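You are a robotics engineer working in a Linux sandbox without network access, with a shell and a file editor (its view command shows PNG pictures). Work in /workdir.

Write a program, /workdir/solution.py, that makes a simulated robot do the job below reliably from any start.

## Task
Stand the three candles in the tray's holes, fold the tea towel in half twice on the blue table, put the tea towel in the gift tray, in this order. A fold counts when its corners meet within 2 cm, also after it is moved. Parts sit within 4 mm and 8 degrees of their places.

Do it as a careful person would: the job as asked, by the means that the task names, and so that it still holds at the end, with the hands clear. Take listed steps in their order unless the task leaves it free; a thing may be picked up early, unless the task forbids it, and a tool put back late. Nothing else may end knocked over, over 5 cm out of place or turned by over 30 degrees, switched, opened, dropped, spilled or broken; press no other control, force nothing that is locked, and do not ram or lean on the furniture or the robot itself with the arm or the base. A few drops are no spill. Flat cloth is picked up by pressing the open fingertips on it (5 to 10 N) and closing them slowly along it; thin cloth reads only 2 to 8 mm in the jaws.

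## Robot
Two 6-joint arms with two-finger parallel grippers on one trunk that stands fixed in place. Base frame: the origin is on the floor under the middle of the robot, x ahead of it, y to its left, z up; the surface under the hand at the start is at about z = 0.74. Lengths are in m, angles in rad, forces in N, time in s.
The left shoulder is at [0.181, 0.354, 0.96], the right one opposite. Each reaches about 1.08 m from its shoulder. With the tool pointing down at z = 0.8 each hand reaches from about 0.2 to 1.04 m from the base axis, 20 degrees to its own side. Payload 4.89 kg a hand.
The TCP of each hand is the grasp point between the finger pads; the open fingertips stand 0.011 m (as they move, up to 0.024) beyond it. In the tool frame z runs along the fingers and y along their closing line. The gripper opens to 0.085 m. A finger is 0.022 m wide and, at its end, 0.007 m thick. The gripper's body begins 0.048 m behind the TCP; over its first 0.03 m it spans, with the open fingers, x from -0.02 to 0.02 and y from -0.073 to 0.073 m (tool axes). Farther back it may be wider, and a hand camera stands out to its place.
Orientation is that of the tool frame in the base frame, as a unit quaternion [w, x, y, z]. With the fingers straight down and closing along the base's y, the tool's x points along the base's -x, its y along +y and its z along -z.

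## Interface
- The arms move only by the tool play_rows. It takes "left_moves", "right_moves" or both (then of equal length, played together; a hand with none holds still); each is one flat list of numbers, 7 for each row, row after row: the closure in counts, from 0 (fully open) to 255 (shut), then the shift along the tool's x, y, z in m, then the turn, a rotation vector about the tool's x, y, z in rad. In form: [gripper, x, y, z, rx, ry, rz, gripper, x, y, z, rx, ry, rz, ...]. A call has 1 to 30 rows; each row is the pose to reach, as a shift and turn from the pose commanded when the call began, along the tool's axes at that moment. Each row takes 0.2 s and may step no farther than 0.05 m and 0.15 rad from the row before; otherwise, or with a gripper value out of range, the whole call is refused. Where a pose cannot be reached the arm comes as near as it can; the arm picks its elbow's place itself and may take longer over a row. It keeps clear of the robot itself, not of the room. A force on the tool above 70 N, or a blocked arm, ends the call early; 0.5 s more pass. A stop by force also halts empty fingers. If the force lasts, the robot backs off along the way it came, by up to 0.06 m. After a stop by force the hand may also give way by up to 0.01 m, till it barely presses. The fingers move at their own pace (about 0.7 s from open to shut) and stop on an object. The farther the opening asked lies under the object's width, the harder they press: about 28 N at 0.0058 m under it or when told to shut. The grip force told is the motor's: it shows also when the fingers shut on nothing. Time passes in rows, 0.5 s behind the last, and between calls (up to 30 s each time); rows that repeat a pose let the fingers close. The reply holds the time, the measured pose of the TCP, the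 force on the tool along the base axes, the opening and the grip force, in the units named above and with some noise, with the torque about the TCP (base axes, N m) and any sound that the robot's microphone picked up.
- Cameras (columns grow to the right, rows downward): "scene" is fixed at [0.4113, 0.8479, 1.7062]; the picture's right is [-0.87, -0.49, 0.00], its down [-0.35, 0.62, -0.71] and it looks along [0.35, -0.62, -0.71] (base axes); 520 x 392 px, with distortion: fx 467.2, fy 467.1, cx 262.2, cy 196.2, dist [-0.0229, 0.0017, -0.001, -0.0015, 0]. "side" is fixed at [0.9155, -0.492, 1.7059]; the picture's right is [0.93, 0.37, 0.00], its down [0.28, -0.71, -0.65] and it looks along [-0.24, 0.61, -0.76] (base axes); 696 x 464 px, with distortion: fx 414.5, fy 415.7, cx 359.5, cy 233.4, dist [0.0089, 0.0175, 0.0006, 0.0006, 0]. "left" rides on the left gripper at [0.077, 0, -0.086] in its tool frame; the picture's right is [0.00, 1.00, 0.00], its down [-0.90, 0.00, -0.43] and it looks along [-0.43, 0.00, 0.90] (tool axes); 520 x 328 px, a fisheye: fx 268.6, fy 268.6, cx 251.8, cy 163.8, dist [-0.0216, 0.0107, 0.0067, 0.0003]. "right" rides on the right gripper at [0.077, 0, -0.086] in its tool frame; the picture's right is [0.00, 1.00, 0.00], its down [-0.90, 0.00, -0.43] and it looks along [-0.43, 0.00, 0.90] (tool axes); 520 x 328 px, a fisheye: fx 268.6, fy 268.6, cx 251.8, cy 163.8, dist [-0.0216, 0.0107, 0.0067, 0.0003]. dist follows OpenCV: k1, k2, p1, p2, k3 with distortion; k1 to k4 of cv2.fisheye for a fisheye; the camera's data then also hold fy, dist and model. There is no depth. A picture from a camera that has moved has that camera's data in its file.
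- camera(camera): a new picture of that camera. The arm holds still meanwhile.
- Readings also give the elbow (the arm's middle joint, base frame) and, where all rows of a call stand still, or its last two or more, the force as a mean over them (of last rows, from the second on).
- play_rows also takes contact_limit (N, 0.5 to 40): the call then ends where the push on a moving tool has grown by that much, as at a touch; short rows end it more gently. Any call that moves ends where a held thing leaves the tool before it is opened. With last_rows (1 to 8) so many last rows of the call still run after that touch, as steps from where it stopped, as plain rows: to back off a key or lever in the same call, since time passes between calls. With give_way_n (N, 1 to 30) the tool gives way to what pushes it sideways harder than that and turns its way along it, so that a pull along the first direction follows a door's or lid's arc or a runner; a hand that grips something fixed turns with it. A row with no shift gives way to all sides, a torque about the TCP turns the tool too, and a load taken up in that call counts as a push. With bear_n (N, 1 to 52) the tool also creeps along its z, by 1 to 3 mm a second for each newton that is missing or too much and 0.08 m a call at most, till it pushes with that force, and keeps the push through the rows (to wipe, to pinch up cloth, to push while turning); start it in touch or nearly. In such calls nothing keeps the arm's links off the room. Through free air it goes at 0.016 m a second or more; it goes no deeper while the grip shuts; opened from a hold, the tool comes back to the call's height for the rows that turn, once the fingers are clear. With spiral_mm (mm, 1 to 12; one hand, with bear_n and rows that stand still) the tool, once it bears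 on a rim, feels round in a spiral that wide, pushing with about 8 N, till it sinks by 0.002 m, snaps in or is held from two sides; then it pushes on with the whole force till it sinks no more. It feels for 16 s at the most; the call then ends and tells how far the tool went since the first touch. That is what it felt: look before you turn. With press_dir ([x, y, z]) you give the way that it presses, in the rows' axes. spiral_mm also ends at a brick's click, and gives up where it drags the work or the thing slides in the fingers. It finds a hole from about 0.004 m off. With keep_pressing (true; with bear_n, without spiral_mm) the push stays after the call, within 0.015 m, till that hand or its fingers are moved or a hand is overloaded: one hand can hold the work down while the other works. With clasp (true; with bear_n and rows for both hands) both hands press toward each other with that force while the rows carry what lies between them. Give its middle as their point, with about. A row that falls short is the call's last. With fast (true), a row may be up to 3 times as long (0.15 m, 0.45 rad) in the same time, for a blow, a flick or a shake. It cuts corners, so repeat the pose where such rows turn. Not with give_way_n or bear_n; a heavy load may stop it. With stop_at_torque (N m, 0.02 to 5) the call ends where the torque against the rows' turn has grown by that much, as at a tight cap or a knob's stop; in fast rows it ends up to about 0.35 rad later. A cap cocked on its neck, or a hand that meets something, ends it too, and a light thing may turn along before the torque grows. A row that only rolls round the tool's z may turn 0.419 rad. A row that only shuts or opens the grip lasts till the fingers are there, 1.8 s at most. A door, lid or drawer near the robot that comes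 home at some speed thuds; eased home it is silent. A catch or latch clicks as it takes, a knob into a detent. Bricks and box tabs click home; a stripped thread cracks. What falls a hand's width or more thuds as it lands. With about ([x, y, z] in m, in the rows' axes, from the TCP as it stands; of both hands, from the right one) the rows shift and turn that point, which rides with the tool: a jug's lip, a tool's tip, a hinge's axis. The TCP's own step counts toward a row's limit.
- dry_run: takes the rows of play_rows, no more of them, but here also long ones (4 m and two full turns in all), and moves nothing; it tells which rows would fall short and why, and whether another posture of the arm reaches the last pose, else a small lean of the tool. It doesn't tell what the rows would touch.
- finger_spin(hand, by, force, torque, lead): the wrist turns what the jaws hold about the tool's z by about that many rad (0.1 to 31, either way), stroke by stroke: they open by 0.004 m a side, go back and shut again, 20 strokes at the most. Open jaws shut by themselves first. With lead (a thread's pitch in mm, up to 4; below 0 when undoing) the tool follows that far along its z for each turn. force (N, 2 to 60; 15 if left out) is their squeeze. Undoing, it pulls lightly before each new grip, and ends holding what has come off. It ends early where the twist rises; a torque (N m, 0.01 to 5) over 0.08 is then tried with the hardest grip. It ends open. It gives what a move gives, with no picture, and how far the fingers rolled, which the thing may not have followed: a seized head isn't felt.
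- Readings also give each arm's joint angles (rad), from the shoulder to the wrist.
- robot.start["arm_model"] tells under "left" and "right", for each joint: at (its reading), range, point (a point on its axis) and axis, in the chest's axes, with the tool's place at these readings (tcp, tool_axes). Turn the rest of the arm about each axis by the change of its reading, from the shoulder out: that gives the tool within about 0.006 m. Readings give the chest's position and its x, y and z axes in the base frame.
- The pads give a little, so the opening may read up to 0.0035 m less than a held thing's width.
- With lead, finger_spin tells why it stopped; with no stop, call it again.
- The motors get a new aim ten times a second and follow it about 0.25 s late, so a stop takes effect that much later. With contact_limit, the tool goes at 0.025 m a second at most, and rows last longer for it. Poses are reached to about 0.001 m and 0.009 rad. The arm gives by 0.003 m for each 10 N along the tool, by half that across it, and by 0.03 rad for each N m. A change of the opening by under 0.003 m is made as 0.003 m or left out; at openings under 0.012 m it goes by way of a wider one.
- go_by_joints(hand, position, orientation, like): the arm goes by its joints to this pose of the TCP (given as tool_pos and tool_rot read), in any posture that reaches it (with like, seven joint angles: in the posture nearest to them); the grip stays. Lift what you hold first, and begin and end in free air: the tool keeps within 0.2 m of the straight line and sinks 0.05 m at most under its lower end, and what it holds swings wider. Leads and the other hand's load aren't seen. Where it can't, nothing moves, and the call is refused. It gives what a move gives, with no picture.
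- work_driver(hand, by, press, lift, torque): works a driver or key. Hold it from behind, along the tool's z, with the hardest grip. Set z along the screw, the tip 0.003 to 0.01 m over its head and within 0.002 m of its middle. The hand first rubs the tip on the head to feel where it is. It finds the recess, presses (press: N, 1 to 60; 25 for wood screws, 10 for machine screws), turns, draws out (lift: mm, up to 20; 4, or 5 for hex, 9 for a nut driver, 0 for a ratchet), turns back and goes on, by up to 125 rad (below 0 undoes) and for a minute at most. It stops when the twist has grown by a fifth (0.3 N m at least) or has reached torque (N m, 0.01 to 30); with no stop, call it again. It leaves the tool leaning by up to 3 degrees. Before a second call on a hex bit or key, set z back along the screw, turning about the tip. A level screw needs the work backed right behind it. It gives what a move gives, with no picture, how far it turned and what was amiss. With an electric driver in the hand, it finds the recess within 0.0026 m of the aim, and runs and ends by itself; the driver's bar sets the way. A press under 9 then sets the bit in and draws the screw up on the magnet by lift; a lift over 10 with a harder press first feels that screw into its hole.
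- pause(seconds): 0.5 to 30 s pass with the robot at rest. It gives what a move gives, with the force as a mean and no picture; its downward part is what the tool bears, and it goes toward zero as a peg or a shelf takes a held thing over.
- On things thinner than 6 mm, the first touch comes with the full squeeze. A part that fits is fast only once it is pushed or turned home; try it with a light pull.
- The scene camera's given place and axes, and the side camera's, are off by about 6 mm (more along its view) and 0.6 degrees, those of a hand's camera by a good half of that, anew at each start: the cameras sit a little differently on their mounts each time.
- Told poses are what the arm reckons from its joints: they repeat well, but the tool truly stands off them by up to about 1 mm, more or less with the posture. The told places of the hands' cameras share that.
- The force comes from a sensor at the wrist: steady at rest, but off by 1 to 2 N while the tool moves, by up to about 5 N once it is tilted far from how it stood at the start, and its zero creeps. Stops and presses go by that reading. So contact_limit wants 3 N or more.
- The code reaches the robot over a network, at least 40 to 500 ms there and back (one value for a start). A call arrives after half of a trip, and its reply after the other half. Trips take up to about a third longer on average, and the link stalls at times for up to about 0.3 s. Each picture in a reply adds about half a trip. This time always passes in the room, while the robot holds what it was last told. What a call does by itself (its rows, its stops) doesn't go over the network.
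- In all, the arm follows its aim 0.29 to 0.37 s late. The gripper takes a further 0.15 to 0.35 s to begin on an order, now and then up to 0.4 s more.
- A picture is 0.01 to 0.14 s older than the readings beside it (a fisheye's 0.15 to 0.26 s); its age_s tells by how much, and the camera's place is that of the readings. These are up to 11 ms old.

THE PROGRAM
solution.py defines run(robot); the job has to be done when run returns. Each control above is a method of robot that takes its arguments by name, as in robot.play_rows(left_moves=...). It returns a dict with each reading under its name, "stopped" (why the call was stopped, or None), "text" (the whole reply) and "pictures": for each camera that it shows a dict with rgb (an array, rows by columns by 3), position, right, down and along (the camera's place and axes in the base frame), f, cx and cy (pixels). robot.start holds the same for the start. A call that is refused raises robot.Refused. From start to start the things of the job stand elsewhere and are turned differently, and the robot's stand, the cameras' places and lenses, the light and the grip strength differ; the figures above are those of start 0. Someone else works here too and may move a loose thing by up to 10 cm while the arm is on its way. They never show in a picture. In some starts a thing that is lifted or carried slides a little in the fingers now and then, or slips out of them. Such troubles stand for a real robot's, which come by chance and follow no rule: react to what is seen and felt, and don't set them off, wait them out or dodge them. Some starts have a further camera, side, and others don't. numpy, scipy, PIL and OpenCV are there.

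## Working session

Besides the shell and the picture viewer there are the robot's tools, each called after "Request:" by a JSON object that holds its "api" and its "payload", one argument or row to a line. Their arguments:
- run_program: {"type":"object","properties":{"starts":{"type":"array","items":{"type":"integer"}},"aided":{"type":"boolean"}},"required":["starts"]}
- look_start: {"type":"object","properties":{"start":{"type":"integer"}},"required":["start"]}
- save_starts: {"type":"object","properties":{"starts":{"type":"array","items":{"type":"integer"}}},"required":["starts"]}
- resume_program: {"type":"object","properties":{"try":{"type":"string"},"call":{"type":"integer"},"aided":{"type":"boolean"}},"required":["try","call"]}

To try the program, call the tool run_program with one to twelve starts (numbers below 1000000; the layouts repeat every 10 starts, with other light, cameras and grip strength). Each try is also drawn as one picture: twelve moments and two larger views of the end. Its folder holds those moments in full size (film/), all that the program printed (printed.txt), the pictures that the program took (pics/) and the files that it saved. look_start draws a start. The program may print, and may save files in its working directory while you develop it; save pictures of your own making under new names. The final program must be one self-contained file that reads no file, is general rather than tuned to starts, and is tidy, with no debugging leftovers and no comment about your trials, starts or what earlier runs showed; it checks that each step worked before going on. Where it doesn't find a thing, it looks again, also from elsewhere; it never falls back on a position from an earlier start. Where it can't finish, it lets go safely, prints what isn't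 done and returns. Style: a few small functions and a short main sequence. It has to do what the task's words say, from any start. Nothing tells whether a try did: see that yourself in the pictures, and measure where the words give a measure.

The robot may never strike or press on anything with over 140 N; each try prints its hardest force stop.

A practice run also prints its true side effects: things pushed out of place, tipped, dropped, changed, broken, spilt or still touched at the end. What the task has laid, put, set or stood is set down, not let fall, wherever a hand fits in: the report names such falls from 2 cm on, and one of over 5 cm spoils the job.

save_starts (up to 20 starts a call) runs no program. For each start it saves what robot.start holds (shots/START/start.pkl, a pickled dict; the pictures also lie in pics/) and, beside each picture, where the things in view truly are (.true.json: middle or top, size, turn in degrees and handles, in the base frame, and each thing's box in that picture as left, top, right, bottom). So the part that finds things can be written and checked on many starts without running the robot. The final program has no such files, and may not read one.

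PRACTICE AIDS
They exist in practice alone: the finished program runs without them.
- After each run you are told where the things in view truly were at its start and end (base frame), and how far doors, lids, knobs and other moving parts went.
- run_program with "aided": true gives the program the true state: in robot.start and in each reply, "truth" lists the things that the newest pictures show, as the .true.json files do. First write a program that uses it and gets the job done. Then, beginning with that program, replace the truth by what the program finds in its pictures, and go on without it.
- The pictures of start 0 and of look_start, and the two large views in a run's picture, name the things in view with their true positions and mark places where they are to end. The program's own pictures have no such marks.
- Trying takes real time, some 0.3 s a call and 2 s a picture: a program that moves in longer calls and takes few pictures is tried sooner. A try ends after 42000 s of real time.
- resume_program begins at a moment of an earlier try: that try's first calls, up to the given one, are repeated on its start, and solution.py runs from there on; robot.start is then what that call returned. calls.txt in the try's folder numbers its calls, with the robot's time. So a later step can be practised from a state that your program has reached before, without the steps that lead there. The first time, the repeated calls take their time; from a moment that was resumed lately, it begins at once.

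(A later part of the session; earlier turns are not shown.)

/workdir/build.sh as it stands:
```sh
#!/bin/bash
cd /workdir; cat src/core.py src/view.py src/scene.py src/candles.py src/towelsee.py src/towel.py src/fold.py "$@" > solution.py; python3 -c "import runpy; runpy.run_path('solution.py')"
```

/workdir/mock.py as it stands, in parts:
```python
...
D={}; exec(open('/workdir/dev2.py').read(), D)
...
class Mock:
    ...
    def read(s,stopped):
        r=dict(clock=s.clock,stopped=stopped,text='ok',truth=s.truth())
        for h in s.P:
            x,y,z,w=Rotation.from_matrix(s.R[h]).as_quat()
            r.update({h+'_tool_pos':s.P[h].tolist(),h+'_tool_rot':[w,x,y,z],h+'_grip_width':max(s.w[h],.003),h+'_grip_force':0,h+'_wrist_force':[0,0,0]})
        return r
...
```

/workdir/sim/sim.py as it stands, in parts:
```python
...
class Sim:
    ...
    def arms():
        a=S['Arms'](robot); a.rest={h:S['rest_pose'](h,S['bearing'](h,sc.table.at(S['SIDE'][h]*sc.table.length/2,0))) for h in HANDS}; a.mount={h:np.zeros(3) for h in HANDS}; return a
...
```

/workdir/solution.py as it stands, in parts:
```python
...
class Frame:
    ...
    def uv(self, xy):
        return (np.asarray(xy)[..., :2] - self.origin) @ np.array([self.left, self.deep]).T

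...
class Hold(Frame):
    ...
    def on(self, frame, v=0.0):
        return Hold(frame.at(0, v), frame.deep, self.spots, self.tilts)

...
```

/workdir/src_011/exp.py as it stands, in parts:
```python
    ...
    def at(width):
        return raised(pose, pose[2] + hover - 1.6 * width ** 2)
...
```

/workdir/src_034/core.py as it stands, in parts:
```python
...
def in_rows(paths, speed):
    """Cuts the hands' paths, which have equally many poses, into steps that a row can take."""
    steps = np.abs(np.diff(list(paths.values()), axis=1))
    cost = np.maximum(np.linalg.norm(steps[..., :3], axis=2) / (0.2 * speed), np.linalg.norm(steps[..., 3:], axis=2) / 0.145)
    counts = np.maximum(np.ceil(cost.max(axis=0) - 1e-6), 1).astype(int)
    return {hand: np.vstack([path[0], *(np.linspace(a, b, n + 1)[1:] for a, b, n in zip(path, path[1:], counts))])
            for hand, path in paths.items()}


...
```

```bash
cd /workdir; cat src/scene.py; cat mock.py mock4.py dev2.py t46.py
```

```text
CANDLE_RADIUS, CANDLE_HEIGHT = 0.022, 0.071
TRAY_FLOOR, INSERT_TOP, TRAY_RIM = TABLE_Z + 0.005, TABLE_Z + 0.025, TABLE_Z + 0.04
HOLE_RADIUS, HOLE_PITCH = 0.023, 0.074


class Frame:
    """Plane coordinates: v runs along `deep`, and u to the left of it."""

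    def __init__(self, origin, deep):
        self.origin, self.deep, self.left = np.array(origin, float), unit(deep), across(unit(deep))
        self.yaw = heading(deep)

    def at(self, u, v):
        return self.origin + np.multiply.outer(u, self.left) + np.multiply.outer(v, self.deep)

    def uv(self, xy):
        return (np.asarray(xy)[..., :2] - self.origin) @ np.array([self.left, self.deep]).T

    def grid(self, u_range, v_range, step):
        return self.at(*np.meshgrid(np.arange(*u_range, step), np.arange(*v_range, step)))


def disc(radius):
    """A round kernel with this radius in pixels."""
    size = 2 * int(round(radius)) + 1
    return cv2.getStructuringElement(cv2.MORPH_ELLIPSE, (size, size))


def opened(mask, radius):
    return cv2.morphologyEx(mask.astype(np.uint8), cv2.MORPH_OPEN, disc(radius)) > 0


def closed(mask, radius):
    return cv2.morphologyEx(mask.astype(np.uint8), cv2.MORPH_CLOSE, disc(radius)) > 0


def largest(mask):
    labels, count = ndimage.label(mask)
    return labels == 1 + np.bincount(labels.ravel(), minlength=2)[1:].argmax()


def bounding_box(points):
    """Middle, direction of the long side, length and width of the smallest rectangle round these points."""
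    corners = cv2.boxPoints(cv2.minAreaRect(np.float32(points))).astype(float)
    short, long = sorted((corners[1] - corners[0], corners[2] - corners[1]), key=np.linalg.norm)
    return corners.mean(axis=0), unit(long + 1e-9), np.linalg.norm(long), np.linalg.norm(short)


def table_points(views):
    """The places in the table's plane that show the blue top."""
    grid = Frame((0, 0), (1, 0)).grid((-1.6, 1.6), (-0.6, 1.6), 0.005)
    blue = np.max([view.sample(view.blue(), at_height(grid, TABLE_Z)) for view in views], axis=0)
    return grid[largest(opened(blue > 0.5, 3))]


def find_table(views):
    """A frame at the middle of the table's near edge, or None."""
    points = table_points(views)
    if len(points) < 8000:
        return None
    middle, lengthwise, length, depth = bounding_box(points)
    deep = across(lengthwise) * np.sign(across(lengthwise) @ middle)
    table = Frame(middle - deep * depth / 2, deep)
    table.length, table.depth = length, depth
    return table


def table_grid(table, step, margin=0.0):
    return table.grid((-table.length / 2 + margin, table.length / 2 - margin), (margin, table.depth - margin), step)


def find_tray(view, table):
    """A frame at the middle hole of the insert, with the open part of the tray towards -v; or None."""
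    grid = table_grid(table, 0.002)
    pink = opened(view.sample(view.pink(), at_height(grid, INSERT_TOP)) > 0.6, 2)
    insert = largest(closed(pink, 8)) & pink
    if insert.sum() < 1200:
        return None
    middle, row, length, width = bounding_box(grid[insert])
    if not (0.2 < length < 0.26 and 0.055 < width < 0.13):
        return None
    sides = [Frame(middle, sign * across(row)) for sign in (1, -1)]
    wood = view.excess("g", "b")
    return max(sides, key=lambda tray: view.sample(wood, at_height(tray.grid((-0.08, 0.08), (-0.12, -0.07), 0.01),
                                                                   TRAY_FLOOR)).mean())


def in_tray(tray, xy, margin=0.0):
    u, v = np.moveaxis(tray.uv(xy), -1, 0)
    return (np.abs(u) < 0.118 + margin) & (v < 0.046 + margin) & (v > -0.334 - margin)


def on_tray_floor(tray, xy, margin=0.0):
    u, v = np.moveaxis(tray.uv(xy), -1, 0)
    return (np.abs(u) < 0.11 - margin) & (v < -0.046 - margin) & (v > margin - 0.328)


def tray_in_place(view, tray):
    """Whether the insert's front edge shows where it was, from end to end."""
    def pinkness(v, outside):
        return view.sample(view.pink(), at_height(tray.at(np.linspace(-0.102, 0.102, 30), v), INSERT_TOP), outside)

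    view.dev = np.sort(pinkness(-0.031, 1))[1], np.sort(pinkness(-0.06, 0))[-2]  # dev
    return np.sum(pinkness(-0.031, 1) < 0.4) < 2 and np.sum(pinkness(-0.06, 0) > 0.6) < 2


def lid_surround(view):
    """An image that is low on the candles' gold lids and high on the table."""
    return -np.clip(view.excess("r", "b"), -0.15, 0.15) / 0.3


def is_lid(view, middle, z):
    """Whether an even gold disc shows here."""
    lid = at_height(middle + np.vstack([circle(0.006), circle(0.012), circle(0.017)]), z)
    red, yellow = (view.sample(view.excess(*pair), lid) for pair in ("rg", "gb"))
    return np.mean((np.abs(red - 0.07) < 0.095) & (yellow > 0) & (yellow < 0.42)) > 0.85 and np.mean(yellow > 0.07) > 0.3


def find_candles(view, table, tray):
    """The candles that stand on the table, clearest first."""
    step, top = 0.002, TABLE_Z + CANDLE_HEIGHT
    grid = table.grid((-table.length / 2, table.length / 2), (-0.02, table.depth - 0.12), step)
    surround, blue = lid_surround(view), view.blue()
    radii = np.hypot(*np.mgrid[-14:15, -14:15]) * step
    inner, outer = (np.abs(radii - CANDLE_RADIUS - d) < 0.0015 for d in (-0.003, 0.003))
    rim = cv2.filter2D(view.sample(surround, at_height(grid, top)), -1, outer / outer.sum() - inner / inner.sum())
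    peaks = (rim == ndimage.maximum_filter(rim, 31)) & (rim > 0.3) & ~in_tray(tray, grid, 0.01)
    candles = []
    for spot in grid[peaks][np.argsort(-rim[peaks])]:
        middle, _ = fit_disc(view, surround, spot, CANDLE_RADIUS - 0.001, top, 0.004)
        beside = view.sample(blue, at_height(middle + circle(0.031), top)) > 0.5
        if is_lid(view, middle, top) and (beside & np.roll(beside, len(beside) // 2)).mean() > 0.06:
            candles.append(middle)
    return candles


def find_fallen(view, table, tray):
    """The likeliest candle that lies on its side: how like one it is, its middle and the way to its foot; or None."""
    grid = table_grid(table, 0.003, 0.012)
    amber, blue = view.amber() * view.clear, view.blue()
    glass = opened(view.sample(amber, at_height(grid, TABLE_Z + 1.6 * CANDLE_RADIUS)) > 0.5, 1)
    pale = np.clip(1 - np.abs(view.excess("r", "b")) / 0.2, 0, 1) * (1 - blue) * view.clear
    labels, count = ndimage.label(glass)
    fits = []
    for index in np.argsort(-np.bincount(labels.ravel())[1:])[:4] + 1:
        spot = grid[labels == index].mean(axis=0)
        z = (TRAY_FLOOR if in_tray(tray, spot) else TABLE_Z) + CANDLE_RADIUS

        def likeness(shifts):
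            """shifts: x, y and a hundredth of the foot's direction."""
            foot = towards(100 * shifts[:, 2] + turn).T[:, None]
            middle = (spot + shifts[:, :2])[:, None] + offset * foot

            def band(image, lengthwise, sideways, lift):
                a, b = (np.ravel(values)[:, None] for values in np.meshgrid(lengthwise, sideways))
                points = at_height(middle + a * foot + b * foot[..., ::-1] * [-1, 1], z + lift)
                return view.sample(image, points).mean(axis=1)

            top, whole = ([-0.012, -0.004, 0.004, 0.012], 0.018), np.linspace(-0.028, 0.028, 6)
            return (band(amber, [0.019, 0.025, 0.031], *top) + band(pale, [-0.008, 0, 0.008], *top)
                    + 0.5 * (band(amber, [-0.021], *top) - band(amber, [-0.032], *top))
                    + band(blue, whole, [-0.026, 0.026], 0) - band(blue, whole, [-0.018, 0.018], 0)
                    + 0.5 * (band(blue, [-0.04, 0.04], *top) - band(blue, [-0.032, 0.032], *top)))

        offset = -0.025
        for turn in np.arange(0, 2 * np.pi, 0.6):
            shift, score = best_shift(likeness, 3, 0.008, 7)
            foot = towards(100 * shift[2] + turn)
            fits.append((score, spot + shift[:2] + offset * foot, foot))
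    return max(fits, key=lambda fit: fit[0], default=None)


def held_lid_height(view, pose):
    """How high the lid of the candle between the fingers is, from where its far rim shows."""
    heights = pose[2] + np.arange(-0.02, 0.03, 0.001)
    rim = pose[:2] + CANDLE_RADIUS * towards(pose[3])
    gold = view.sample(view.excess("g", "b"), np.column_stack([np.tile(rim, (len(heights), 1)), heights]))
    return heights[np.cumsum(np.sign(gold - 0.09)).argmax()]
"""Kinematic mock: checks rows, reach and code paths. Pictures are rendered from top views."""
import runpy, sys, os, pickle, copy
import numpy as np, cv2
from scipy.spatial.transform import Rotation
D={}; exec(open('/workdir/dev2.py').read(), D)
class Refused(Exception): pass
class Mock:
    Refused=Refused
    def __init__(s, S, stages):
        s.S=S; s.stages=stages; s.stage=0
        st=pickle.load(open('/workdir/shots/0/start.pkl','rb')); s.lens={k:v for k,v in st['pictures']['left'].items() if k not in('rgb',)}
        s.P={h:np.array(st[h+'_tool_pos'],float) for h in S['HANDS']}; s.R={h:np.diag([-1.,1,-1]) for h in S['HANDS']}; s.w={h:.085 for h in S['HANDS']}
        s.clock=0; s.gap=9; s.start={**st,**s.read(None)}; s.held=False; s.bad=0
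    def truth(s):
        return [dict(name='tea towel',own_corners=s.stages[s.stage][1].tolist(),lies_open=.5,top_z=.75,centre=[0,0,0])]
    def read(s,stopped):
        r=dict(clock=s.clock,stopped=stopped,text='ok',truth=s.truth())
        for h in s.P:
            x,y,z,w=Rotation.from_matrix(s.R[h]).as_quat()
            r.update({h+'_tool_pos':s.P[h].tolist(),h+'_tool_rot':[w,x,y,z],h+'_grip_width':max(s.w[h],.003),h+'_grip_force':0,h+'_wrist_force':[0,0,0]})
        return r
    def play_rows(s,left_moves=None,right_moves=None,**o):
        rows={h:np.reshape(m,(-1,7)) for h,m in (('left',left_moves),('right',right_moves)) if m is not None}
        assert len({len(r) for r in rows.values()})==1
        P0,R0=dict(s.P),dict(s.R); stopped=None
        for h,r in rows.items():
            assert 1<=len(r)<=30 and r[:,0].min()>=0 and r[:,0].max()<=255,(len(r),r[:,0])
            assert np.linalg.norm(np.diff(np.vstack([[0,0,0],r[:,1:4]]),axis=0),axis=1).max()<=0.0501*(3 if o.get('fast') else 1)
            q=Rotation.from_rotvec(np.vstack([[0,0,0],r[:,4:]])); assert (q[:-1].inv()*q[1:]).magnitude().max()<=0.1501*(3 if o.get('fast') else 1),(q[:-1].inv()*q[1:]).magnitude()
        for i in range(len(r)):
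            for h,r in rows.items():
                s.P[h]=P0[h]+R0[h]@r[i,1:4]; s.R[h]=R0[h]@Rotation.from_rotvec(r[i,4:]).as_matrix(); s.w[h]=.085*(1-r[i,0]/255)
                yaw,roll,pitch=Rotation.from_matrix(s.R[h]).as_euler('ZXY'); pose=np.r_[s.P[h],yaw,s.S['wrap'](np.pi-pitch),roll]
                if s.S['spare_reach'](h,pose)<-0.003: s.bad+=1; print('REACH',h,np.round(pose,2),round(s.S['spare_reach'](h,pose),3))
                tip=s.P[h][2]+s.R[h][2,2]*(0.0245-1.6*s.w[h]**2)
                if tip<0.741 and o.get('contact_limit'): s.P[h][2]+=0.741-tip; stopped='touch'
                elif tip<0.729: print('DEEP',h,np.round(pose,3))
                if s.w[h]<0.001 and s.P[h][2]>0.9: s.held=True
            s.gap=min(s.gap,s.S['arm_gap'](s.P)); s.clock+=.2
            if len(rows)==2 and o.get('contact_limit') and np.linalg.norm(s.P['left']-s.P['right'])>0.45: stopped='touch'
            if stopped: break
        if s.held and min(s.w.values())>0.01: s.held=False; s.stage=min(s.stage+1,len(s.stages)-1)
        s.clock+=.8
        return s.read(stopped)
    def pause(s,seconds): return s.read(None)
    def camera(s,camera):
        if camera not in s.P: return dict(truth=s.truth(),pictures={})
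        R=s.R[camera]; A=np.array([[0,1,0],[-.9028,0,-.43],[-.43,0,.9028]])@R.T; pos=s.P[camera]+R@[.077,0,-.086]
        L=s.lens; y,x=np.indices((328,520)); x=(x+.5-L['cx'])/L['f']; y=(y+.5-L['cy'])/L['f']; th=np.hypot(x,y)+1e-9
        ray=np.stack([np.sin(th)*x/th,np.sin(th)*y/th,np.cos(th)],-1)@A; t=(0.743-pos[2])/np.minimum(ray[...,2],-1e-3); xy=pos[:2]+t[...,None]*ray[...,:2]
        c=s.stages[s.stage][0]; uv=(c.table.uv(xy)-c.table.uv(c.grid[0,0]))/c.STEP
        rgb=cv2.remap(c.rgb,np.float32(uv),None,cv2.INTER_LINEAR,borderValue=(90,90,90)).astype(np.uint8)
        return dict(truth=s.truth(),pictures={camera:{**L,'dist':[0,0,0,0],'fy':L['f'],'rgb':rgb,'position':pos,'right':A[0],'down':A[1],'along':A[2]}})
def mock_run(d,tags,seed=0):
    os.chdir('/workdir'); S={}; exec(open('solution.py').read(),S)
    M={t:(c,tc) for t,c,tc,sc in D['maps'](d)}; sc=D['load_scene'](d)
    os.makedirs('/tmp/mock',exist_ok=True); os.chdir('/tmp/mock')
    for f in os.listdir('.'): os.remove(f)
    robot=Mock(S,[M[t] for t in tags]); robot.start['pictures']['scene']['position']=[0.4+seed*1e-4+1e-6,0,0]
    def find_scene(arms):
        arms.rest={h:S['rest_pose'](h,S['bearing'](h,sc.table.at(S['SIDE'][h]*sc.table.length/2,0))) for h in S['HANDS']}
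        arms.mount={h:np.zeros(3) for h in S['HANDS']}
        scene=S['Scene'](sc.table,sc.tray); scene.clutter=sc.back; scene.fixtures=sc.fixtures; return scene
    if os.environ.get('FLAT'): S['flat_edge']=lambda c:c.long_edge()
    S['find_scene']=find_scene; S['place_candles']=lambda *a:True; S['sight_holes']=lambda *a:[]
    S['run'](robot); print('clock',round(robot.clock),'gap',round(float(robot.gap),2),'bad',robot.bad)
if __name__=='__main__':
    for seed in sys.argv[3:] or [0]: mock_run(sys.argv[1],sys.argv[2].split(','),int(seed))
import sys, os, re, numpy as np
sys.path.insert(0,'/workdir')
import mock
from mock import D, Mock
def direct(d):
    os.chdir('/workdir'); S={}; exec(open('solution.py').read(),S)
    M=[(c,tc) for t,c,tc,sc in D['maps'](d,'s0$')]; sc=D['load_scene'](d)
    os.makedirs('/tmp/mock',exist_ok=True); os.chdir('/tmp/mock')
    robot=Mock(S,M); arms=S['Arms'](robot)
    arms.rest={h:S['rest_pose'](h,S['bearing'](h,sc.table.at(S['SIDE'][h]*sc.table.length/2,0))) for h in S['HANDS']}
    arms.mount={h:np.zeros(3) for h in S['HANDS']}
    scene=S['Scene'](sc.table,sc.tray); scene.fixtures=sc.fixtures; F=S['Frame']
    l=S['find_lane'](scene,0.172,0.494,{h:S['SIDE'][h]*0.228 for h in S['HANDS']},[("right",0,-0.07)],sc.table.yaw); e=F(l.at(0,-0.18),l.deep)
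    b=S['find_brink'](scene); side=S['fold_across'](arms,e,0.174,b)
    S['see_packet'](arms,scene,b,0.1); S['look_at'](arms,{"right":S['at_height'](b.at(0.04,0.04),0.74)},0.2,b.yaw,0,0.25)
    S['slide_to_brink'](arms,F(b.at(0,0.025),b.deep),b)
    S['look_at'](arms, {"right": S['at_height'](scene.tray.origin, 0.765)}, 0.26, scene.tray.yaw, 0.2, 0.25)
    S['take_packet'](arms,b,0.016); S['lay_in_tray'](arms,scene.tray,b,0.016); S['see_packet'](arms,scene,scene.tray,-0.2)
    S['look_at'](arms,{"right":S['at_height'](scene.tray.at(0.04,-0.1),0.74)},0.2,b.yaw,0,0.25)
    f=lambda fr,w:' '.join(f"{S['leaning'](fr,0,*x)[5]:.2f}" for x in w)
    print(d,side,'bad',robot.bad,'gap',round(float(robot.gap),2),'| F',f(b,S['FOLD_WAY']),'| T',f(b,S['TAKE_WAY']),'| U',f(b,S['UP_WAY']),'| D',f(scene.tray,S['DOWN_WAY']))
for d in sys.argv[2:]:
    if sys.argv[1]=='d': direct(d)
    else:
        os.chdir('/workdir'); tags=[t for t,c,tc,sc in D['maps'](d) if re.match(r's\d+$|strip',t)]
        print(d,len(tags),end=' '); mock.mock_run(d,tags); os.system("grep -c STRIP /tmp/mock/log.txt; grep chosen /tmp/mock/log.txt | head -8 | sed 's/.*chosen//' | tr '\\n' '|'; echo")
exec(open("/workdir/dev.py").read()); exec(open("/workdir/src/candles.py").read()); exec(open("/workdir/src/towelsee.py").read())
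def load_scene(d):
    p=pickle.load(open(f'runs/{d}/scene.pkl','rb'))
    def fr(v):
        f=Frame(v['origin'],v['deep']); f.__dict__.update(v); return f
    sc=Scene(fr(p['table']),fr(p['tray'])); sc.back=p['back']; sc.fixtures=spatial.KDTree(np.vstack([sc.back,(9,9)])); return sc
def maps(d,pat='.'):
    sc=load_scene(d); es=[e for e in views(d) if e['tag'] and re.match(pat,e['tag'])]; out=[]
    for a,b in zip(es,es[1:]):
        if a['tag']==b['tag'] and a['hand']=='left' and b['hand']=='right':
            c=Cloth(sc,[a['view'],b['view']]); t=[x for e in (a,b) for x in e['truth'] or [] if x['name']=='tea towel']
            out.append((a['tag'],c,np.array(t[-1]['own_corners']) if t else None,sc))
    return out
def draw(c,tc,sc,txt,u0=170):
    im=np.ascontiguousarray(np.clip(c.rgb,0,255).astype(np.uint8))
    if tc is not None:
        for k,p in enumerate(tc):
            q=np.unravel_index(np.linalg.norm(c.grid-p[:2],axis=-1).argmin(),c.mask.shape); cv2.circle(im,(int(q[1]),int(q[0])),4,[(255,0,0),(0,255,0),(0,0,255),(0,0,0)][k],1)
    return label(im[::-1,:u0:-1][40:],txt)
import sys
exec(open('dev2.py').read())
es=views(sys.argv[1]); pat=sys.argv[2]
ims=[label(np.clip(e['view'].rgb,0,255).astype(np.uint8),f"{e['call']} {e['tag']} {e['hand']}") for e in es if re.match(pat,e['tag'] or '')]
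grid(ims,int(sys.argv[3]) if len(sys.argv)>3 else 3)
```

```bash
cd /workdir; cat src/candles.py; cat dev.py; nproc
```

```text
CANDLE_GRIP = CANDLE_HEIGHT - 0.012  # the grasp point above the candle's foot
CLEAR_Z = TABLE_Z + 0.14  # empty fingers pass over everything at this height
FAR_AWAY = (9, 9)
VIEWPOINTS = [(0, 0), (0.12, 0.08), (-0.12, -0.08), (0.08, -0.1)]  # shifts of a survey: to the left, and outwards


class Scene:
    """What is known of the table and the things on it."""

    def __init__(self, table, tray):
        self.table, self.tray = table, tray
        self.candles, self.seated, self.neighbours, self.clutter = [], [], [], np.zeros((0, 2))
        self.fixtures = None

    def room(self, points, ignoring):
        """How far these points are from the things on the table, but for the one at `ignoring`."""
        others = self.clutter[(np.linalg.norm(self.clutter - ignoring, axis=1) > 0.075)
                              & ~in_tray(self.tray, self.clutter, 0.04)]
        rims = [candle + circle(CANDLE_RADIUS) for candle in self.neighbours]
        return spatial.KDTree(np.vstack([others, *rims, *self.seated, FAR_AWAY])).query(points)[0]


def reach_pose(hand, xy, z, most=0.95, turn=0.0):
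    """The pose at this point with the least tilt that the arm reaches; None if there is none."""
    for lean in np.arange(0, most + 0.01, 0.05):
        pose = pose_at((*xy, z), bearing(hand, xy) + turn, lean)
        if spare_reach(hand, pose) > (0.012 if lean < 0.62 else 0.003):
            return pose
    return None


def nearer_hand(xy):
    return min(HANDS, key=lambda hand: distance_to(hand, xy))


def raised(pose, z):
    return np.array([*pose[:2], z, *pose[3:]])


def route(arms, hand, goal):
    """The way of an empty hand to a pose: up first, and down last."""
    here = arms.aim[hand]
    return [within_reach(hand, raised(pose, CLEAR_Z)) for pose in (here, goal) if pose[2] < CLEAR_Z - 0.01] + [goal]


def least_gap(poses, stages):
    """How near the arms come when the hands go from these poses through these stages."""
    gaps = []
    for stage in stages:
        ends = {**poses, **stage}
        gaps.append(arm_gap({hand: np.linspace(poses[hand], ends[hand], 12) for hand in HANDS}).min())
        poses = ends
    return min(gaps)


def go(arms, goals, opening=JAW_SPAN):
    """Takes the empty hands to their poses, or to rest; one after the other where they might meet."""
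    poses = {**arms.rest, **goals}
    turns = [[{hand: poses[hand]} for hand in order] for order in itertools.permutations(HANDS)]
    plans = [[poses], *turns, *([{hand: arms.rest[hand] for hand in last}, first, last] for first, last in turns)]
    for stage in max(plans, key=lambda plan: min(least_gap(arms.aim, plan), 0.25)):
        for _ in range(3):
            arms.move({hand: route(arms, hand, pose) for hand, pose in stage.items()}, jaws=dict.fromkeys(goals, opening))
            if all(np.linalg.norm(arms.pose(hand)[:3] - pose[:3]) < 0.025 for hand, pose in stage.items()):
                break
        else:
            arms.log("STUCK")  # dev
            raise Stuck


def look_at(arms, targets, distance, yaw=None, slant=0.3, offset=0.3):
    """A view of each hand's target from this near, or from as near as the arm gets."""
    def nearest_pose(hand):
        poses = (view_pose(hand, targets[hand], distance + more, yaw, slant, offset) for more in (0, 0.1, 0.2, 0.4))
        return next((pose for pose in poses if pose is not None), arms.rest[hand])

    go(arms, {hand: nearest_pose(hand) for hand in targets})
    return [arms.look(hand) for hand in targets]


def survey(arms, middle, yaw, attempt=0, distance=0.6):
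    """One view of each half of the table; from other places with each attempt."""
    left, out = VIEWPOINTS[attempt % len(VIEWPOINTS)]
    frame = Frame(middle, towards(yaw))
    targets = {hand: at_height(frame.at(left + 0.27 * SIDE[hand], out), TABLE_Z) for hand in HANDS}
    return look_at(arms, targets, distance, yaw, 0.3, 0.2)


def note_things(scene, views):
    """Updates the standing candles and the covered places of the table from these views."""
    scene.candles = []
    for view in views:
        for candle in find_candles(view, scene.table, scene.tray):
            if (np.linalg.norm(candle - view.position[:2]) < 0.65 and any(reach_pose(hand, candle, CLEAR_Z) is not None for hand in HANDS)
                    and all(np.linalg.norm(candle - known) > 0.035 for known in scene.candles)):
                scene.candles.append(candle)
    grid = table_grid(scene.table, 0.005, 0.015)
    blue = np.max([view.sample(view.blue(), at_height(grid, TABLE_Z)) for view in views], axis=0)
    scene.clutter = grid[opened(blue < 0.4, 2)]


def find_scene(arms):
    """Finds the table, the tray and the candles; None if they aren't to be seen."""
    start = [View(picture) for picture in arms.robot.start["pictures"].values()]
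    middle = np.median(table_points(start), axis=0)
    for attempt in range(len(VIEWPOINTS)):
        views = survey(arms, middle - 0.12 * unit(middle), heading(middle), attempt)
        table = find_table(views)
        trays = [tray for view in views if table and (tray := find_tray(view, table))]
        if trays:
            arms.rest = {hand: rest_pose(hand, bearing(hand, table.at(SIDE[hand] * table.length / 2, 0))) for hand in HANDS}
            scene = Scene(table, trays[-1])
            note_things(scene, views)
            back = scene.clutter[table.uv(scene.clutter)[:, 1] > table.depth - 0.15]
            scene.fixtures = spatial.KDTree(np.vstack([back, FAR_AWAY]))
            pickle.dump(dict(table=vars(scene.table), tray=vars(scene.tray), back=back), open("scene.pkl", "wb"))  # dev
            return scene
    return None


def free_spot(scene, candle, hands, reach, room, edge=0.08):
    """A place for this candle on the table, with room round it and within reach of these hands."""
    grid = table_grid(scene.table, 0.01, edge).reshape(-1, 2)
    grid = grid[~in_tray(scene.tray, grid, room)]
    far = np.max([distance_to(hand, grid) for hand in hands], axis=0)
    cost = (8 * np.maximum(far - reach, 0) + 10 * (far > reach + 0.115) + 0.5 * np.linalg.norm(grid - candle, axis=1)
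            - 25 * np.minimum(scene.room(grid, candle), room))
    return grid[cost.argmin()]


def carry_way(scene, hand, start, end):
    """The way of a candle's foot from start to end: round what lies between or, failing that, over it."""
    ways = []
    for detour in np.arange(-0.24, 0.25, 0.03):
        share = np.linspace(0, 1, int((np.linalg.norm(end - start) + 2 * abs(detour)) / 0.035) + 2)[:, None]
        way = start + share * (end - start) + detour * np.sin(np.pi * share) * across(unit(end - start))
        height = np.where(in_tray(scene.tray, way, 0.065), TRAY_RIM + 0.022, TABLE_Z + 0.022)
        height[1:-1][scene.room(way[1:-1], start) < 0.05] = TABLE_Z + 0.11
        height = np.maximum(height, ndimage.maximum_filter1d(height, 3) - 0.02)
        depth, far = scene.table.uv(way)[:, 1], distance_to(hand, way)
        astray = depth.min() < min(0.06, depth[0], depth[-1]) or far.max() > max(0.88, far[0], far[-1])
        ways.append((np.sum(height - TABLE_Z) + 9 * astray * abs(detour) / 0.03, np.column_stack([way, height])))
    return min(ways, key=lambda entry: entry[0])[1]


def holds_candle(arms, hand):
    return 0.036 < arms.width(hand) < 0.05


def sight_candle(arms, scene, hand, spot):
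    """Looks closely for a standing candle near this spot and returns its exact place, or None."""
    for _ in range(3):
        view, = look_at(arms, {hand: at_height(spot, TABLE_Z + CANDLE_HEIGHT)}, 0.23)
        seen = [candle for candle in find_candles(view, scene.table, scene.tray) if np.linalg.norm(candle - spot) < 0.15]
        nearest, *scene.neighbours = sorted(seen, key=lambda candle: np.linalg.norm(candle - spot)) or [None]
        if nearest is None or np.linalg.norm(nearest - spot) < 0.03:
            return nearest
        spot = nearest
    return None


def grip_turn(scene, hand, spot):
    """How far the hand is to turn from the arm's direction so that its fingers pass the candles nearby."""
    def room(turn):
        fingers = spot + np.outer([-0.04, 0.04], across(towards(bearing(hand, spot) + turn)))
        return spatial.distance.cdist(fingers, [*scene.neighbours, FAR_AWAY]).min()

    turns = [turn for turn in (0, 0.4, -0.4, 0.8, -0.8, 1.2, -1.2) if reach_pose(hand, spot, CLEAR_Z, turn=turn) is not None]
    return max(turns, key=lambda turn: min(room(turn), 0.044), default=0)


def grasp_candle(arms, hand, pose, opening=0.068):
    go(arms, {hand: raised(pose, pose[2] + 0.04)}, opening)
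    if not arms.move({hand: [pose]}, contact_limit=5):
        arms.grip({hand: 0.03})
    arms.log(f"grasp {pose}", hand)  # dev
    return holds_candle(arms, hand)


def carry_candle(arms, scene, hand, start, end, floor):
    """Takes the candle at start and brings it over end. Returns whether the hand still holds it."""
    turn = grip_turn(scene, hand, start)
    poses = [reach_pose(hand, xy, z, turn=by) for xy, by in ((start, turn), (end, 0)) for z in (TABLE_Z + CANDLE_GRIP, CLEAR_Z)]
    if any(pose is None for pose in poses):
        return False
    tilt = max(pose[4] for pose in poses)
    feet = [(*start, TABLE_Z), *carry_way(scene, hand, start, end), (*end, floor + 0.035)]
    turns = np.interp(range(len(feet)), [2, len(feet) - 0.99], [turn, 0])
    way = [pose_at((x, y, z + CANDLE_GRIP), bearing(hand, (x, y)) + by, tilt) for (x, y, z), by in zip(feet, turns)]
    if grasp_candle(arms, hand, way[0]):
        arms.move({hand: way[1:]})
    arms.log(f"carried to {end} top {max(f[2] for f in feet):.3f}", hand)  # dev
    return holds_candle(arms, hand)


def let_go(arms, hand):
    arms.grip({hand: max(0.056, arms.jaws[hand])})
    arms.move({hand: [raised(arms.aim[hand], max(CLEAR_Z, arms.aim[hand][2]))]})


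def lower(arms, hand, z, force=6):
    """Lowers the hand towards this height till what it holds touches."""
    arms.move({hand: [raised(arms.aim[hand], z - 0.004)]}, contact_limit=force)
    arms.log("lowered " + arms.text()[:40], hand)  # dev


def seat_candle(arms, hand):
    """Lowers the held candle into the hole under it, feeling for the hole if it meets the rim. Returns whether it is in."""
    def seated():
        return (arms.pose(hand)[2] < TRAY_FLOOR + CANDLE_GRIP + 0.005
                or held_lid_height(arms.look(hand), arms.pose(hand)) < TRAY_FLOOR + CANDLE_HEIGHT + 0.006)

    for force in (6, 12):
        lower(arms, hand, TRAY_FLOOR + CANDLE_GRIP, force)
        if seated():
            return True
    down = axes(arms.aim[hand]).T @ [0, 0, -1]
    arms.play({hand: [(arms.aim[hand], arms.jaws[hand])] * 2}, bear_n=8, spiral_mm=5, press_dir=list(map(float, down)))
    arms.log("spiral " + arms.text(), hand)  # dev
    return seated()


def put_back(arms, hand, spot):
    """Stands the held candle on the table again."""
    back = pose_at((*spot, TABLE_Z + CANDLE_GRIP + 0.035), bearing(hand, spot), arms.aim[hand][4])
    arms.move({hand: [within_reach(hand, raised(pose, CLEAR_Z + 0.04)) for pose in (arms.aim[hand], back)] + [back]})
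    arms.log("PUT BACK")  # dev
    lower(arms, hand, TABLE_Z + CANDLE_GRIP)


def sight_holes(arms, scene):
    """Looks closely at the insert; returns the places of its empty holes, or None if it isn't seen."""
    for distance in (0.26, 0.26, 0.45, 0.26):
        view, = look_at(arms, {"right": at_height(scene.tray.origin, INSERT_TOP)}, distance, scene.tray.yaw, 0.2, 0.25)
        expected, tray = scene.tray.origin, find_tray(view, scene.table)
        scene.tray = tray or scene.tray
        if tray and distance < 0.3 and np.linalg.norm(tray.origin - expected) < 0.04:
            shade = np.log(view.rgb[..., 0] + 10)
            fits = [fit_disc(view, shade, tray.at(k * HOLE_PITCH, 0.003), HOLE_RADIUS, INSERT_TOP) for k in (-1, 0, 1)]
            scene.seated = [tray.at(k * HOLE_PITCH, 0) for k, (_, clarity) in zip((-1, 0, 1), fits) if clarity <= 0.35]
            arms.log(f"holes {fits}")  # dev
            return [hole for hole, clarity in fits if clarity > 0.35]
    return None


def relay_candle(arms, scene, spot):
    """The left hand brings a candle to where the right one reaches it; returns that place, or None."""
    spot = sight_candle(arms, scene, "left", spot)
    if spot is None:
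        return None
    relay = free_spot(scene, spot, HANDS, 0.9, 0.07)
    scene.clutter = scene.clutter[np.linalg.norm(scene.clutter - spot, axis=1) > 0.05]
    held = carry_candle(arms, scene, "left", spot, relay, TABLE_Z)
    if held:
        lower(arms, "left", TABLE_Z + CANDLE_GRIP)
    let_go(arms, "left")
    return relay if held else None


def fetch_candle(arms, scene, spot, hole):
    """Stands the candle near this spot in the hole. Returns whether all went as meant."""
    if reach_pose("right", spot, CLEAR_Z, most=0.5) is None:
        spot = relay_candle(arms, scene, spot)
    if spot is None or (spot := sight_candle(arms, scene, "right", spot)) is None:
        return False
    held = carry_candle(arms, scene, "right", spot, hole, INSERT_TOP)
    scene.clutter = scene.clutter[np.linalg.norm(scene.clutter - spot, axis=1) > 0.05]
    seated = held and tray_in_place(arms.look("right"), scene.tray) and seat_candle(arms, "right")
    if not seated and holds_candle(arms, "right"):
        put_back(arms, "right", spot)
    let_go(arms, "right")
    return seated


def lying_grip(middle, foot, floor):
    """The grip across a lying candle that leans most towards its foot: that lean, the hand and the pose."""
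    place = (*(middle - 0.015 * foot), floor + CANDLE_RADIUS + 0.01)
    for sign in (1, -1):
        for lean in np.arange(0.5, -0.61, -0.05):
            for hand in reversed(HANDS):
                pose = pose_at(place, near_bearing(hand, place, heading(sign * foot)), sign * lean)
                if min(spare_reach(hand, pose), spare_reach(hand, raised(pose, CLEAR_Z))) > 0.012:
                    return min(lean, sign), hand, pose
    return None


def stand_up_candle(arms, scene, views):
    """Stands a fallen candle up again or, if no hand can lean enough for that, lays it where one can."""
    hints = [hint for view in views if (hint := find_fallen(view, scene.table, scene.tray))]
    if not hints:
        return
    middle = max(hints, key=lambda hint: hint[0])[1]
    floor = TRAY_FLOOR if in_tray(scene.tray, middle) else TABLE_Z
    view, = look_at(arms, {nearer_hand(middle): at_height(middle, floor)}, 0.3, slant=0.05, offset=0.2)
    fallen = find_fallen(view, scene.table, scene.tray)
    arms.log(f"fallen {fallen} {fallen and lying_grip(*fallen[1:], floor)}")  # dev
    if not fallen or fallen[0] < 2.2 or not (grip := lying_grip(*fallen[1:], floor)):
        return
    lean, hand, start = grip
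    spot = free_spot(scene, middle, [hand], 0.78, 0.15, edge=0.18)
    yaw = bearing(hand, spot) + np.copysign(np.pi / 2, start[3] - bearing(hand, start))
    end = (pose_at((*spot, TABLE_Z + 0.052), yaw, lean - np.pi / 2) if lean > 0.19
           else pose_at((*spot, TABLE_Z + 0.032), yaw, start[4]))
    if grasp_candle(arms, hand, start, 0.058):
        arms.move({hand: [raised(start, CLEAR_Z), raised(end, CLEAR_Z + 0.02), raised(end, end[2] + 0.025)]})
        lower(arms, hand, end[2] - 0.01)
    let_go(arms, hand)


def place_candle(arms, scene, holes, attempt):
    """One try at filling the first of these holes; it looks for the candles first if none are known."""
    if not scene.candles or not holes:
        views = survey(arms, scene.table.at(0.03, 0.22), scene.table.yaw, attempt)
        note_things(scene, views)
        arms.log(f"candles {scene.candles}")  # dev
        if not scene.candles or not holes:
            stand_up_candle(arms, scene, views)
            return
    scene.candles.sort(key=lambda candle: -distance_to("right", candle))
    if not fetch_candle(arms, scene, scene.candles.pop(), holes[0]):
        scene.candles = []


def place_candles(arms, scene):
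    """Returns whether all three holes have their candles."""
    for attempt in range(16):
        with contextlib.suppress(Stuck):
            holes = sight_holes(arms, scene)
            if holes == []:
                return True
            place_candle(arms, scene, holes, attempt)
    return False
import glob, json, pickle, os, sys
for f in ("core","view","scene"):
    exec(open(f"/workdir/src/{f}.py").read())
from PIL import Image
def grid(ims, cols, out="pics/m.png"):
    h=max(i.shape[0] for i in ims); w=max(i.shape[1] for i in ims)
    W=np.zeros((h*((len(ims)+cols-1)//cols), w*cols,3),np.uint8)
    for k,i in enumerate(ims):
        i=np.clip(i,0,255).astype(np.uint8)
        if i.ndim==2: i=np.dstack([i]*3)
        W[h*(k//cols):h*(k//cols)+i.shape[0], w*(k%cols):w*(k%cols)+i.shape[1]]=i
    Image.fromarray(W).save(out)
def logs(pat):
    return {d.split('start')[-1]: pickle.load(open(d+'/log.pkl','rb')) for d in sorted(glob.glob(f'runs/{pat}'), key=lambda d:int(d.split('start')[-1].split('_')[0])) if os.path.exists(d+'/log.pkl')}
def views(d):
    out=[]
    with open(f'runs/{d}/views.pkl' if not d.startswith('runs') else d+'/views.pkl','rb') as f:
        while True:
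            try: e=pickle.load(f)
            except EOFError: return out
            e['pic']['rgb']=cv2.imdecode(e['pic']['rgb'],1); e['view']=View(e['pic'],e['shift']); p=np.r_[e['poses'][e['hand']],0][:6]; e['view'].hide_fingers(p[:3],axes(p),e['widths'][e['hand']]); out.append(e)
def true_table(es):
    t=[x for e in es for x in (e['truth'] or []) if x['name']=='blue table'][0]; d=towards(np.radians(t['yaw']+90))
    T=Frame(np.array(t['top'][:2])-0.34*d,d); T.length=1.3; T.depth=.7; return T
def label(im,t):
    im=np.ascontiguousarray(np.clip(im,0,255).astype(np.uint8)); cv2.putText(im,str(t),(3,12),0,0.45,(0,0,0),3); cv2.putText(im,str(t),(3,12),0,0.45,(255,255,0),1); return im
2
```

```bash
cd /workdir; ./build.sh devhead.py exp.py && cat > mock5.py <<'EOF'
import sys, os, re, time, numpy as np
sys.path.insert(0,'/workdir')
import mock
from mock import D, Mock
def direct(d):
    os.chdir('/workdir'); S={}; exec(open('solution.py').read(),S)
    M=[(c,tc) for t,c,tc,sc in D['maps'](d,'s0$')]; sc=D['load_scene'](d)
    os.makedirs('/tmp/mock',exist_ok=True); os.chdir('/tmp/mock')
    if os.path.exists('log.txt'): os.remove('log.txt')
    robot=Mock(S,M); arms=S['Arms'](robot)
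    arms.rest={h:S['rest_pose'](h,S['bearing'](h,sc.table.at(S['SIDE'][h]*sc.table.length/2,0))) for h in S['HANDS']}
    arms.mount={h:np.zeros(3) for h in S['HANDS']}
    scene=S['Scene'](sc.table,sc.tray); scene.fixtures=sc.fixtures; F=S['Frame']
    real=S['sight_edge']
    def fake(views,guess,w,a):
        real(views,guess,w,a); return guess
    S['sight_edge']=fake; S['mend_table']=lambda *a:None; S['sight_holes']=lambda *a:[]
    real_nip=S['nip']
    S['nip']=lambda arms,b:[0.0015 if len(b.spots)==2 else 0.005 for _ in real_nip(arms,b)]
    t=time.process_time()
    first=S['long_brink'](scene); t1=time.process_time(); second,anchor=S['short_brink'](scene); t2=time.process_time()
    beds=[S['find_bed'](scene,first,0.354,0.494),S['find_bed'](scene,second,0.494,0.177)]; t3=time.process_time()
    T=scene.table
    print(d,'first u %.2f second u %.2f'%(T.uv(first.origin)[0],T.uv(second.origin)[0]),anchor,'beds',[(np.round(T.uv(b.origin),2).tolist(),round(np.degrees(b.yaw-T.yaw))) for b in beds],'cpu %.1f %.1f %.1f'%(t1-t,t2-t1,t3-t2))
    edge=F(first.at(0.05,0.1),S['towards'](first.yaw+0.3))
    tail=S['fold_lengthwise'](arms,scene,edge,first,anchor); c1=robot.clock
    S['see_strip'](arms,scene,tail)
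    tail=S['fold_across'](arms,scene,tail,second,anchor); c2=robot.clock
    S['see_packet'](arms,scene,tail,0.11)
    hold=S['take_packet'](arms,scene,tail,second,anchor); S['lay_in_tray'](arms,hold.on(scene.tray)); S['see_packet'](arms,scene,scene.tray,-0.2)
    print('   bad',robot.bad,'gap',round(float(robot.gap),2),'clock',round(c1),round(c2),round(robot.clock),'cpu',round(time.process_time()-t))
for d in sys.argv[1:]: direct(d)
EOF
(python3 mock5.py 030_start12{0,1,2,3,4} > /tmp/a.txt 2>&1 &) ; sed 's#/tmp/mock#/tmp/mockb#g' mock5.py > /tmp/mock5b.py; python3 /tmp/mock5b.py 030_start12{5,6,7,8,9} > /tmp/b.txt 2>&1; sleep 10; cat /tmp/a.txt /tmp/b.txt | cut -c1-220
```

```text
030_start120 first u 0.08 second u -0.02 left beds [([0.08, -0.0], 0), ([-0.02, 0.0], 0)] cpu 0.1 0.3 0.0
Traceback (most recent call last):
  File "/workdir/mock5.py", line 32, in <module>
    for d in sys.argv[1:]: direct(d)
                           ~~~~~~^^^
  File "/workdir/mock5.py", line 29, in direct
    S['see_packet'](arms,scene,tail,0.11)
    ~~~~~~~~~~~~~~~^^^^^^^^^^^^^^^^^^^^^^
  File "<string>", line 1609, in see_packet
  File "<string>", line 606, in look_at
  File "<string>", line 592, in go
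  File "<string>", line 183, in move
  File "<string>", line 161, in play
  File "/workdir/mock.py", line 29, in play_rows
    q=Rotation.from_rotvec(np.vstack([[0,0,0],r[:,4:]])); assert (q[:-1].inv()*q[1:]).magnitude().max()<=0.1501*(3 if o.get('fast') else 1),(q[:-1].inv()*q[1:]).magnitude()
                                                                 ^^^^^^^^^^^^^^^^^^^^^^^^^^^^^^^^^^^^^^^^^^^^^^^^^^^^^^^^^^^^^^^^^^^^^^^^^^
AssertionError: [0.     0.     0.1548 0.1542 0.1536 0.1529 0.1522 0.1515 0.1508 0.1501
 0.1493 0.1485 0.1477 0.1469 0.1461 0.1452 0.1444 0.1435]
030_start125 first u 0.08 second u 0.02 left beds [([0.08, -0.0], 0), ([0.02, -0.0], 0)] cpu 0.0 0.1 0.0
Traceback (most recent call last):
  File "/tmp/mock5b.py", line 32, in <module>
    for d in sys.argv[1:]: direct(d)
                           ~~~~~~^^^
  File "/tmp/mock5b.py", line 29, in direct
    S['see_packet'](arms,scene,tail,0.11)
    ~~~~~~~~~~~~~~~^^^^^^^^^^^^^^^^^^^^^^
  File "<string>", line 1609, in see_packet
  File "<string>", line 606, in look_at
  File "<string>", line 592, in go
  File "<string>", line 183, in move
  File "<string>", line 161, in play
  File "/workdir/mock.py", line 29, in play_rows
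    q=Rotation.from_rotvec(np.vstack([[0,0,0],r[:,4:]])); assert (q[:-1].inv()*q[1:]).magnitude().max()<=0.1501*(3 if o.get('fast') else 1),(q[:-1].inv()*q[1:]).magnitude()
                                                                 ^^^^^^^^^^^^^^^^^^^^^^^^^^^^^^^^^^^^^^^^^^^^^^^^^^^^^^^^^^^^^^^^^^^^^^^^^^
AssertionError: [0.     0.     0.1542 0.1535 0.1528 0.1521 0.1513 0.1505 0.1497 0.1489
 0.148  0.1471 0.1462 0.1453 0.1443 0.1433 0.1424]
```

```bash
cd /workdir; python3 - <<'EOF'
p='src/core.py'; s=open(p).read()
s=s.replace("""    cost = np.maximum(np.linalg.norm(steps[..., :3], axis=2) / (0.2 * speed), np.linalg.norm(steps[..., 3:], axis=2) / 0.145)
""","""    turns = np.hypot(steps[..., 3] + steps[..., 4], steps[..., 5])
    cost = np.maximum(np.linalg.norm(steps[..., :3], axis=2) / (0.2 * speed), turns / 0.147)
""")
open(p,'w').write(s)
EOF
./build.sh devhead.py exp.py; (python3 mock5.py 030_start12{0,1,2,3,4} > /tmp/a.txt 2>&1 &) ; python3 /tmp/mock5b.py 030_start12{5,6,7,8,9} > /tmp/b.txt 2>&1; sleep 10; cat /tmp/a.txt /tmp/b.txt | cut -c1-220
```

```text
030_start120 first u 0.08 second u -0.02 left beds [([0.08, -0.0], 0), ([-0.02, 0.0], 0)] cpu 0.1 0.3 0.0
   bad 0 gap 0.02 clock 38 86 128 cpu 2
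030_start121 first u 0.16 second u 0.20 right beds [([0.16, -0.0], 0), ([0.11, 0.08], 69)] cpu 0.1 0.4 0.5
   bad 0 gap 0.12 clock 39 100 145 cpu 3
030_start122 first u 0.08 second u 0.02 left beds [([0.08, -0.0], 0), ([0.02, -0.0], 0)] cpu 0.0 0.2 0.0
   bad 0 gap 0.06 clock 38 87 128 cpu 1
030_start123 first u 0.08 second u -0.02 left beds [([0.08, 0.0], 0), ([-0.02, -0.0], 0)] cpu 0.0 0.2 0.0
   bad 0 gap 0.05 clock 38 88 130 cpu 1
030_start124 first u 0.08 second u 0.04 right beds [([0.08, -0.0], 0), ([0.04, 0.0], 0)] cpu 0.0 0.3 0.0
   bad 0 gap 0.03 clock 38 87 128 cpu 2
030_start125 first u 0.08 second u 0.02 left beds [([0.08, -0.0], 0), ([0.02, -0.0], 0)] cpu 0.0 0.1 0.0
   bad 0 gap 0.06 clock 38 86 128 cpu 1
030_start126 first u 0.12 second u 0.12 left beds [([0.12, -0.0], 0), ([0.12, -0.0], 0)] cpu 0.0 0.1 0.0
   bad 0 gap 0.06 clock 38 87 128 cpu 1
030_start127 first u 0.08 second u 0.08 right beds [([0.08, -0.0], 0), ([0.08, -0.0], 0)] cpu 0.0 0.2 0.0
   bad 0 gap 0.05 clock 38 86 128 cpu 1
030_start128 first u 0.08 second u -0.02 left beds [([0.08, 0.0], 0), ([-0.02, -0.0], 0)] cpu 0.0 0.3 0.0
   bad 0 gap 0.03 clock 38 90 132 cpu 2
030_start129 first u 0.08 second u -0.02 left beds [([0.08, -0.0], 0), ([-0.02, 0.0], 0)] cpu 0.0 0.2 0.0
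   bad 0 gap 0.05 clock 38 90 132 cpu 1
```

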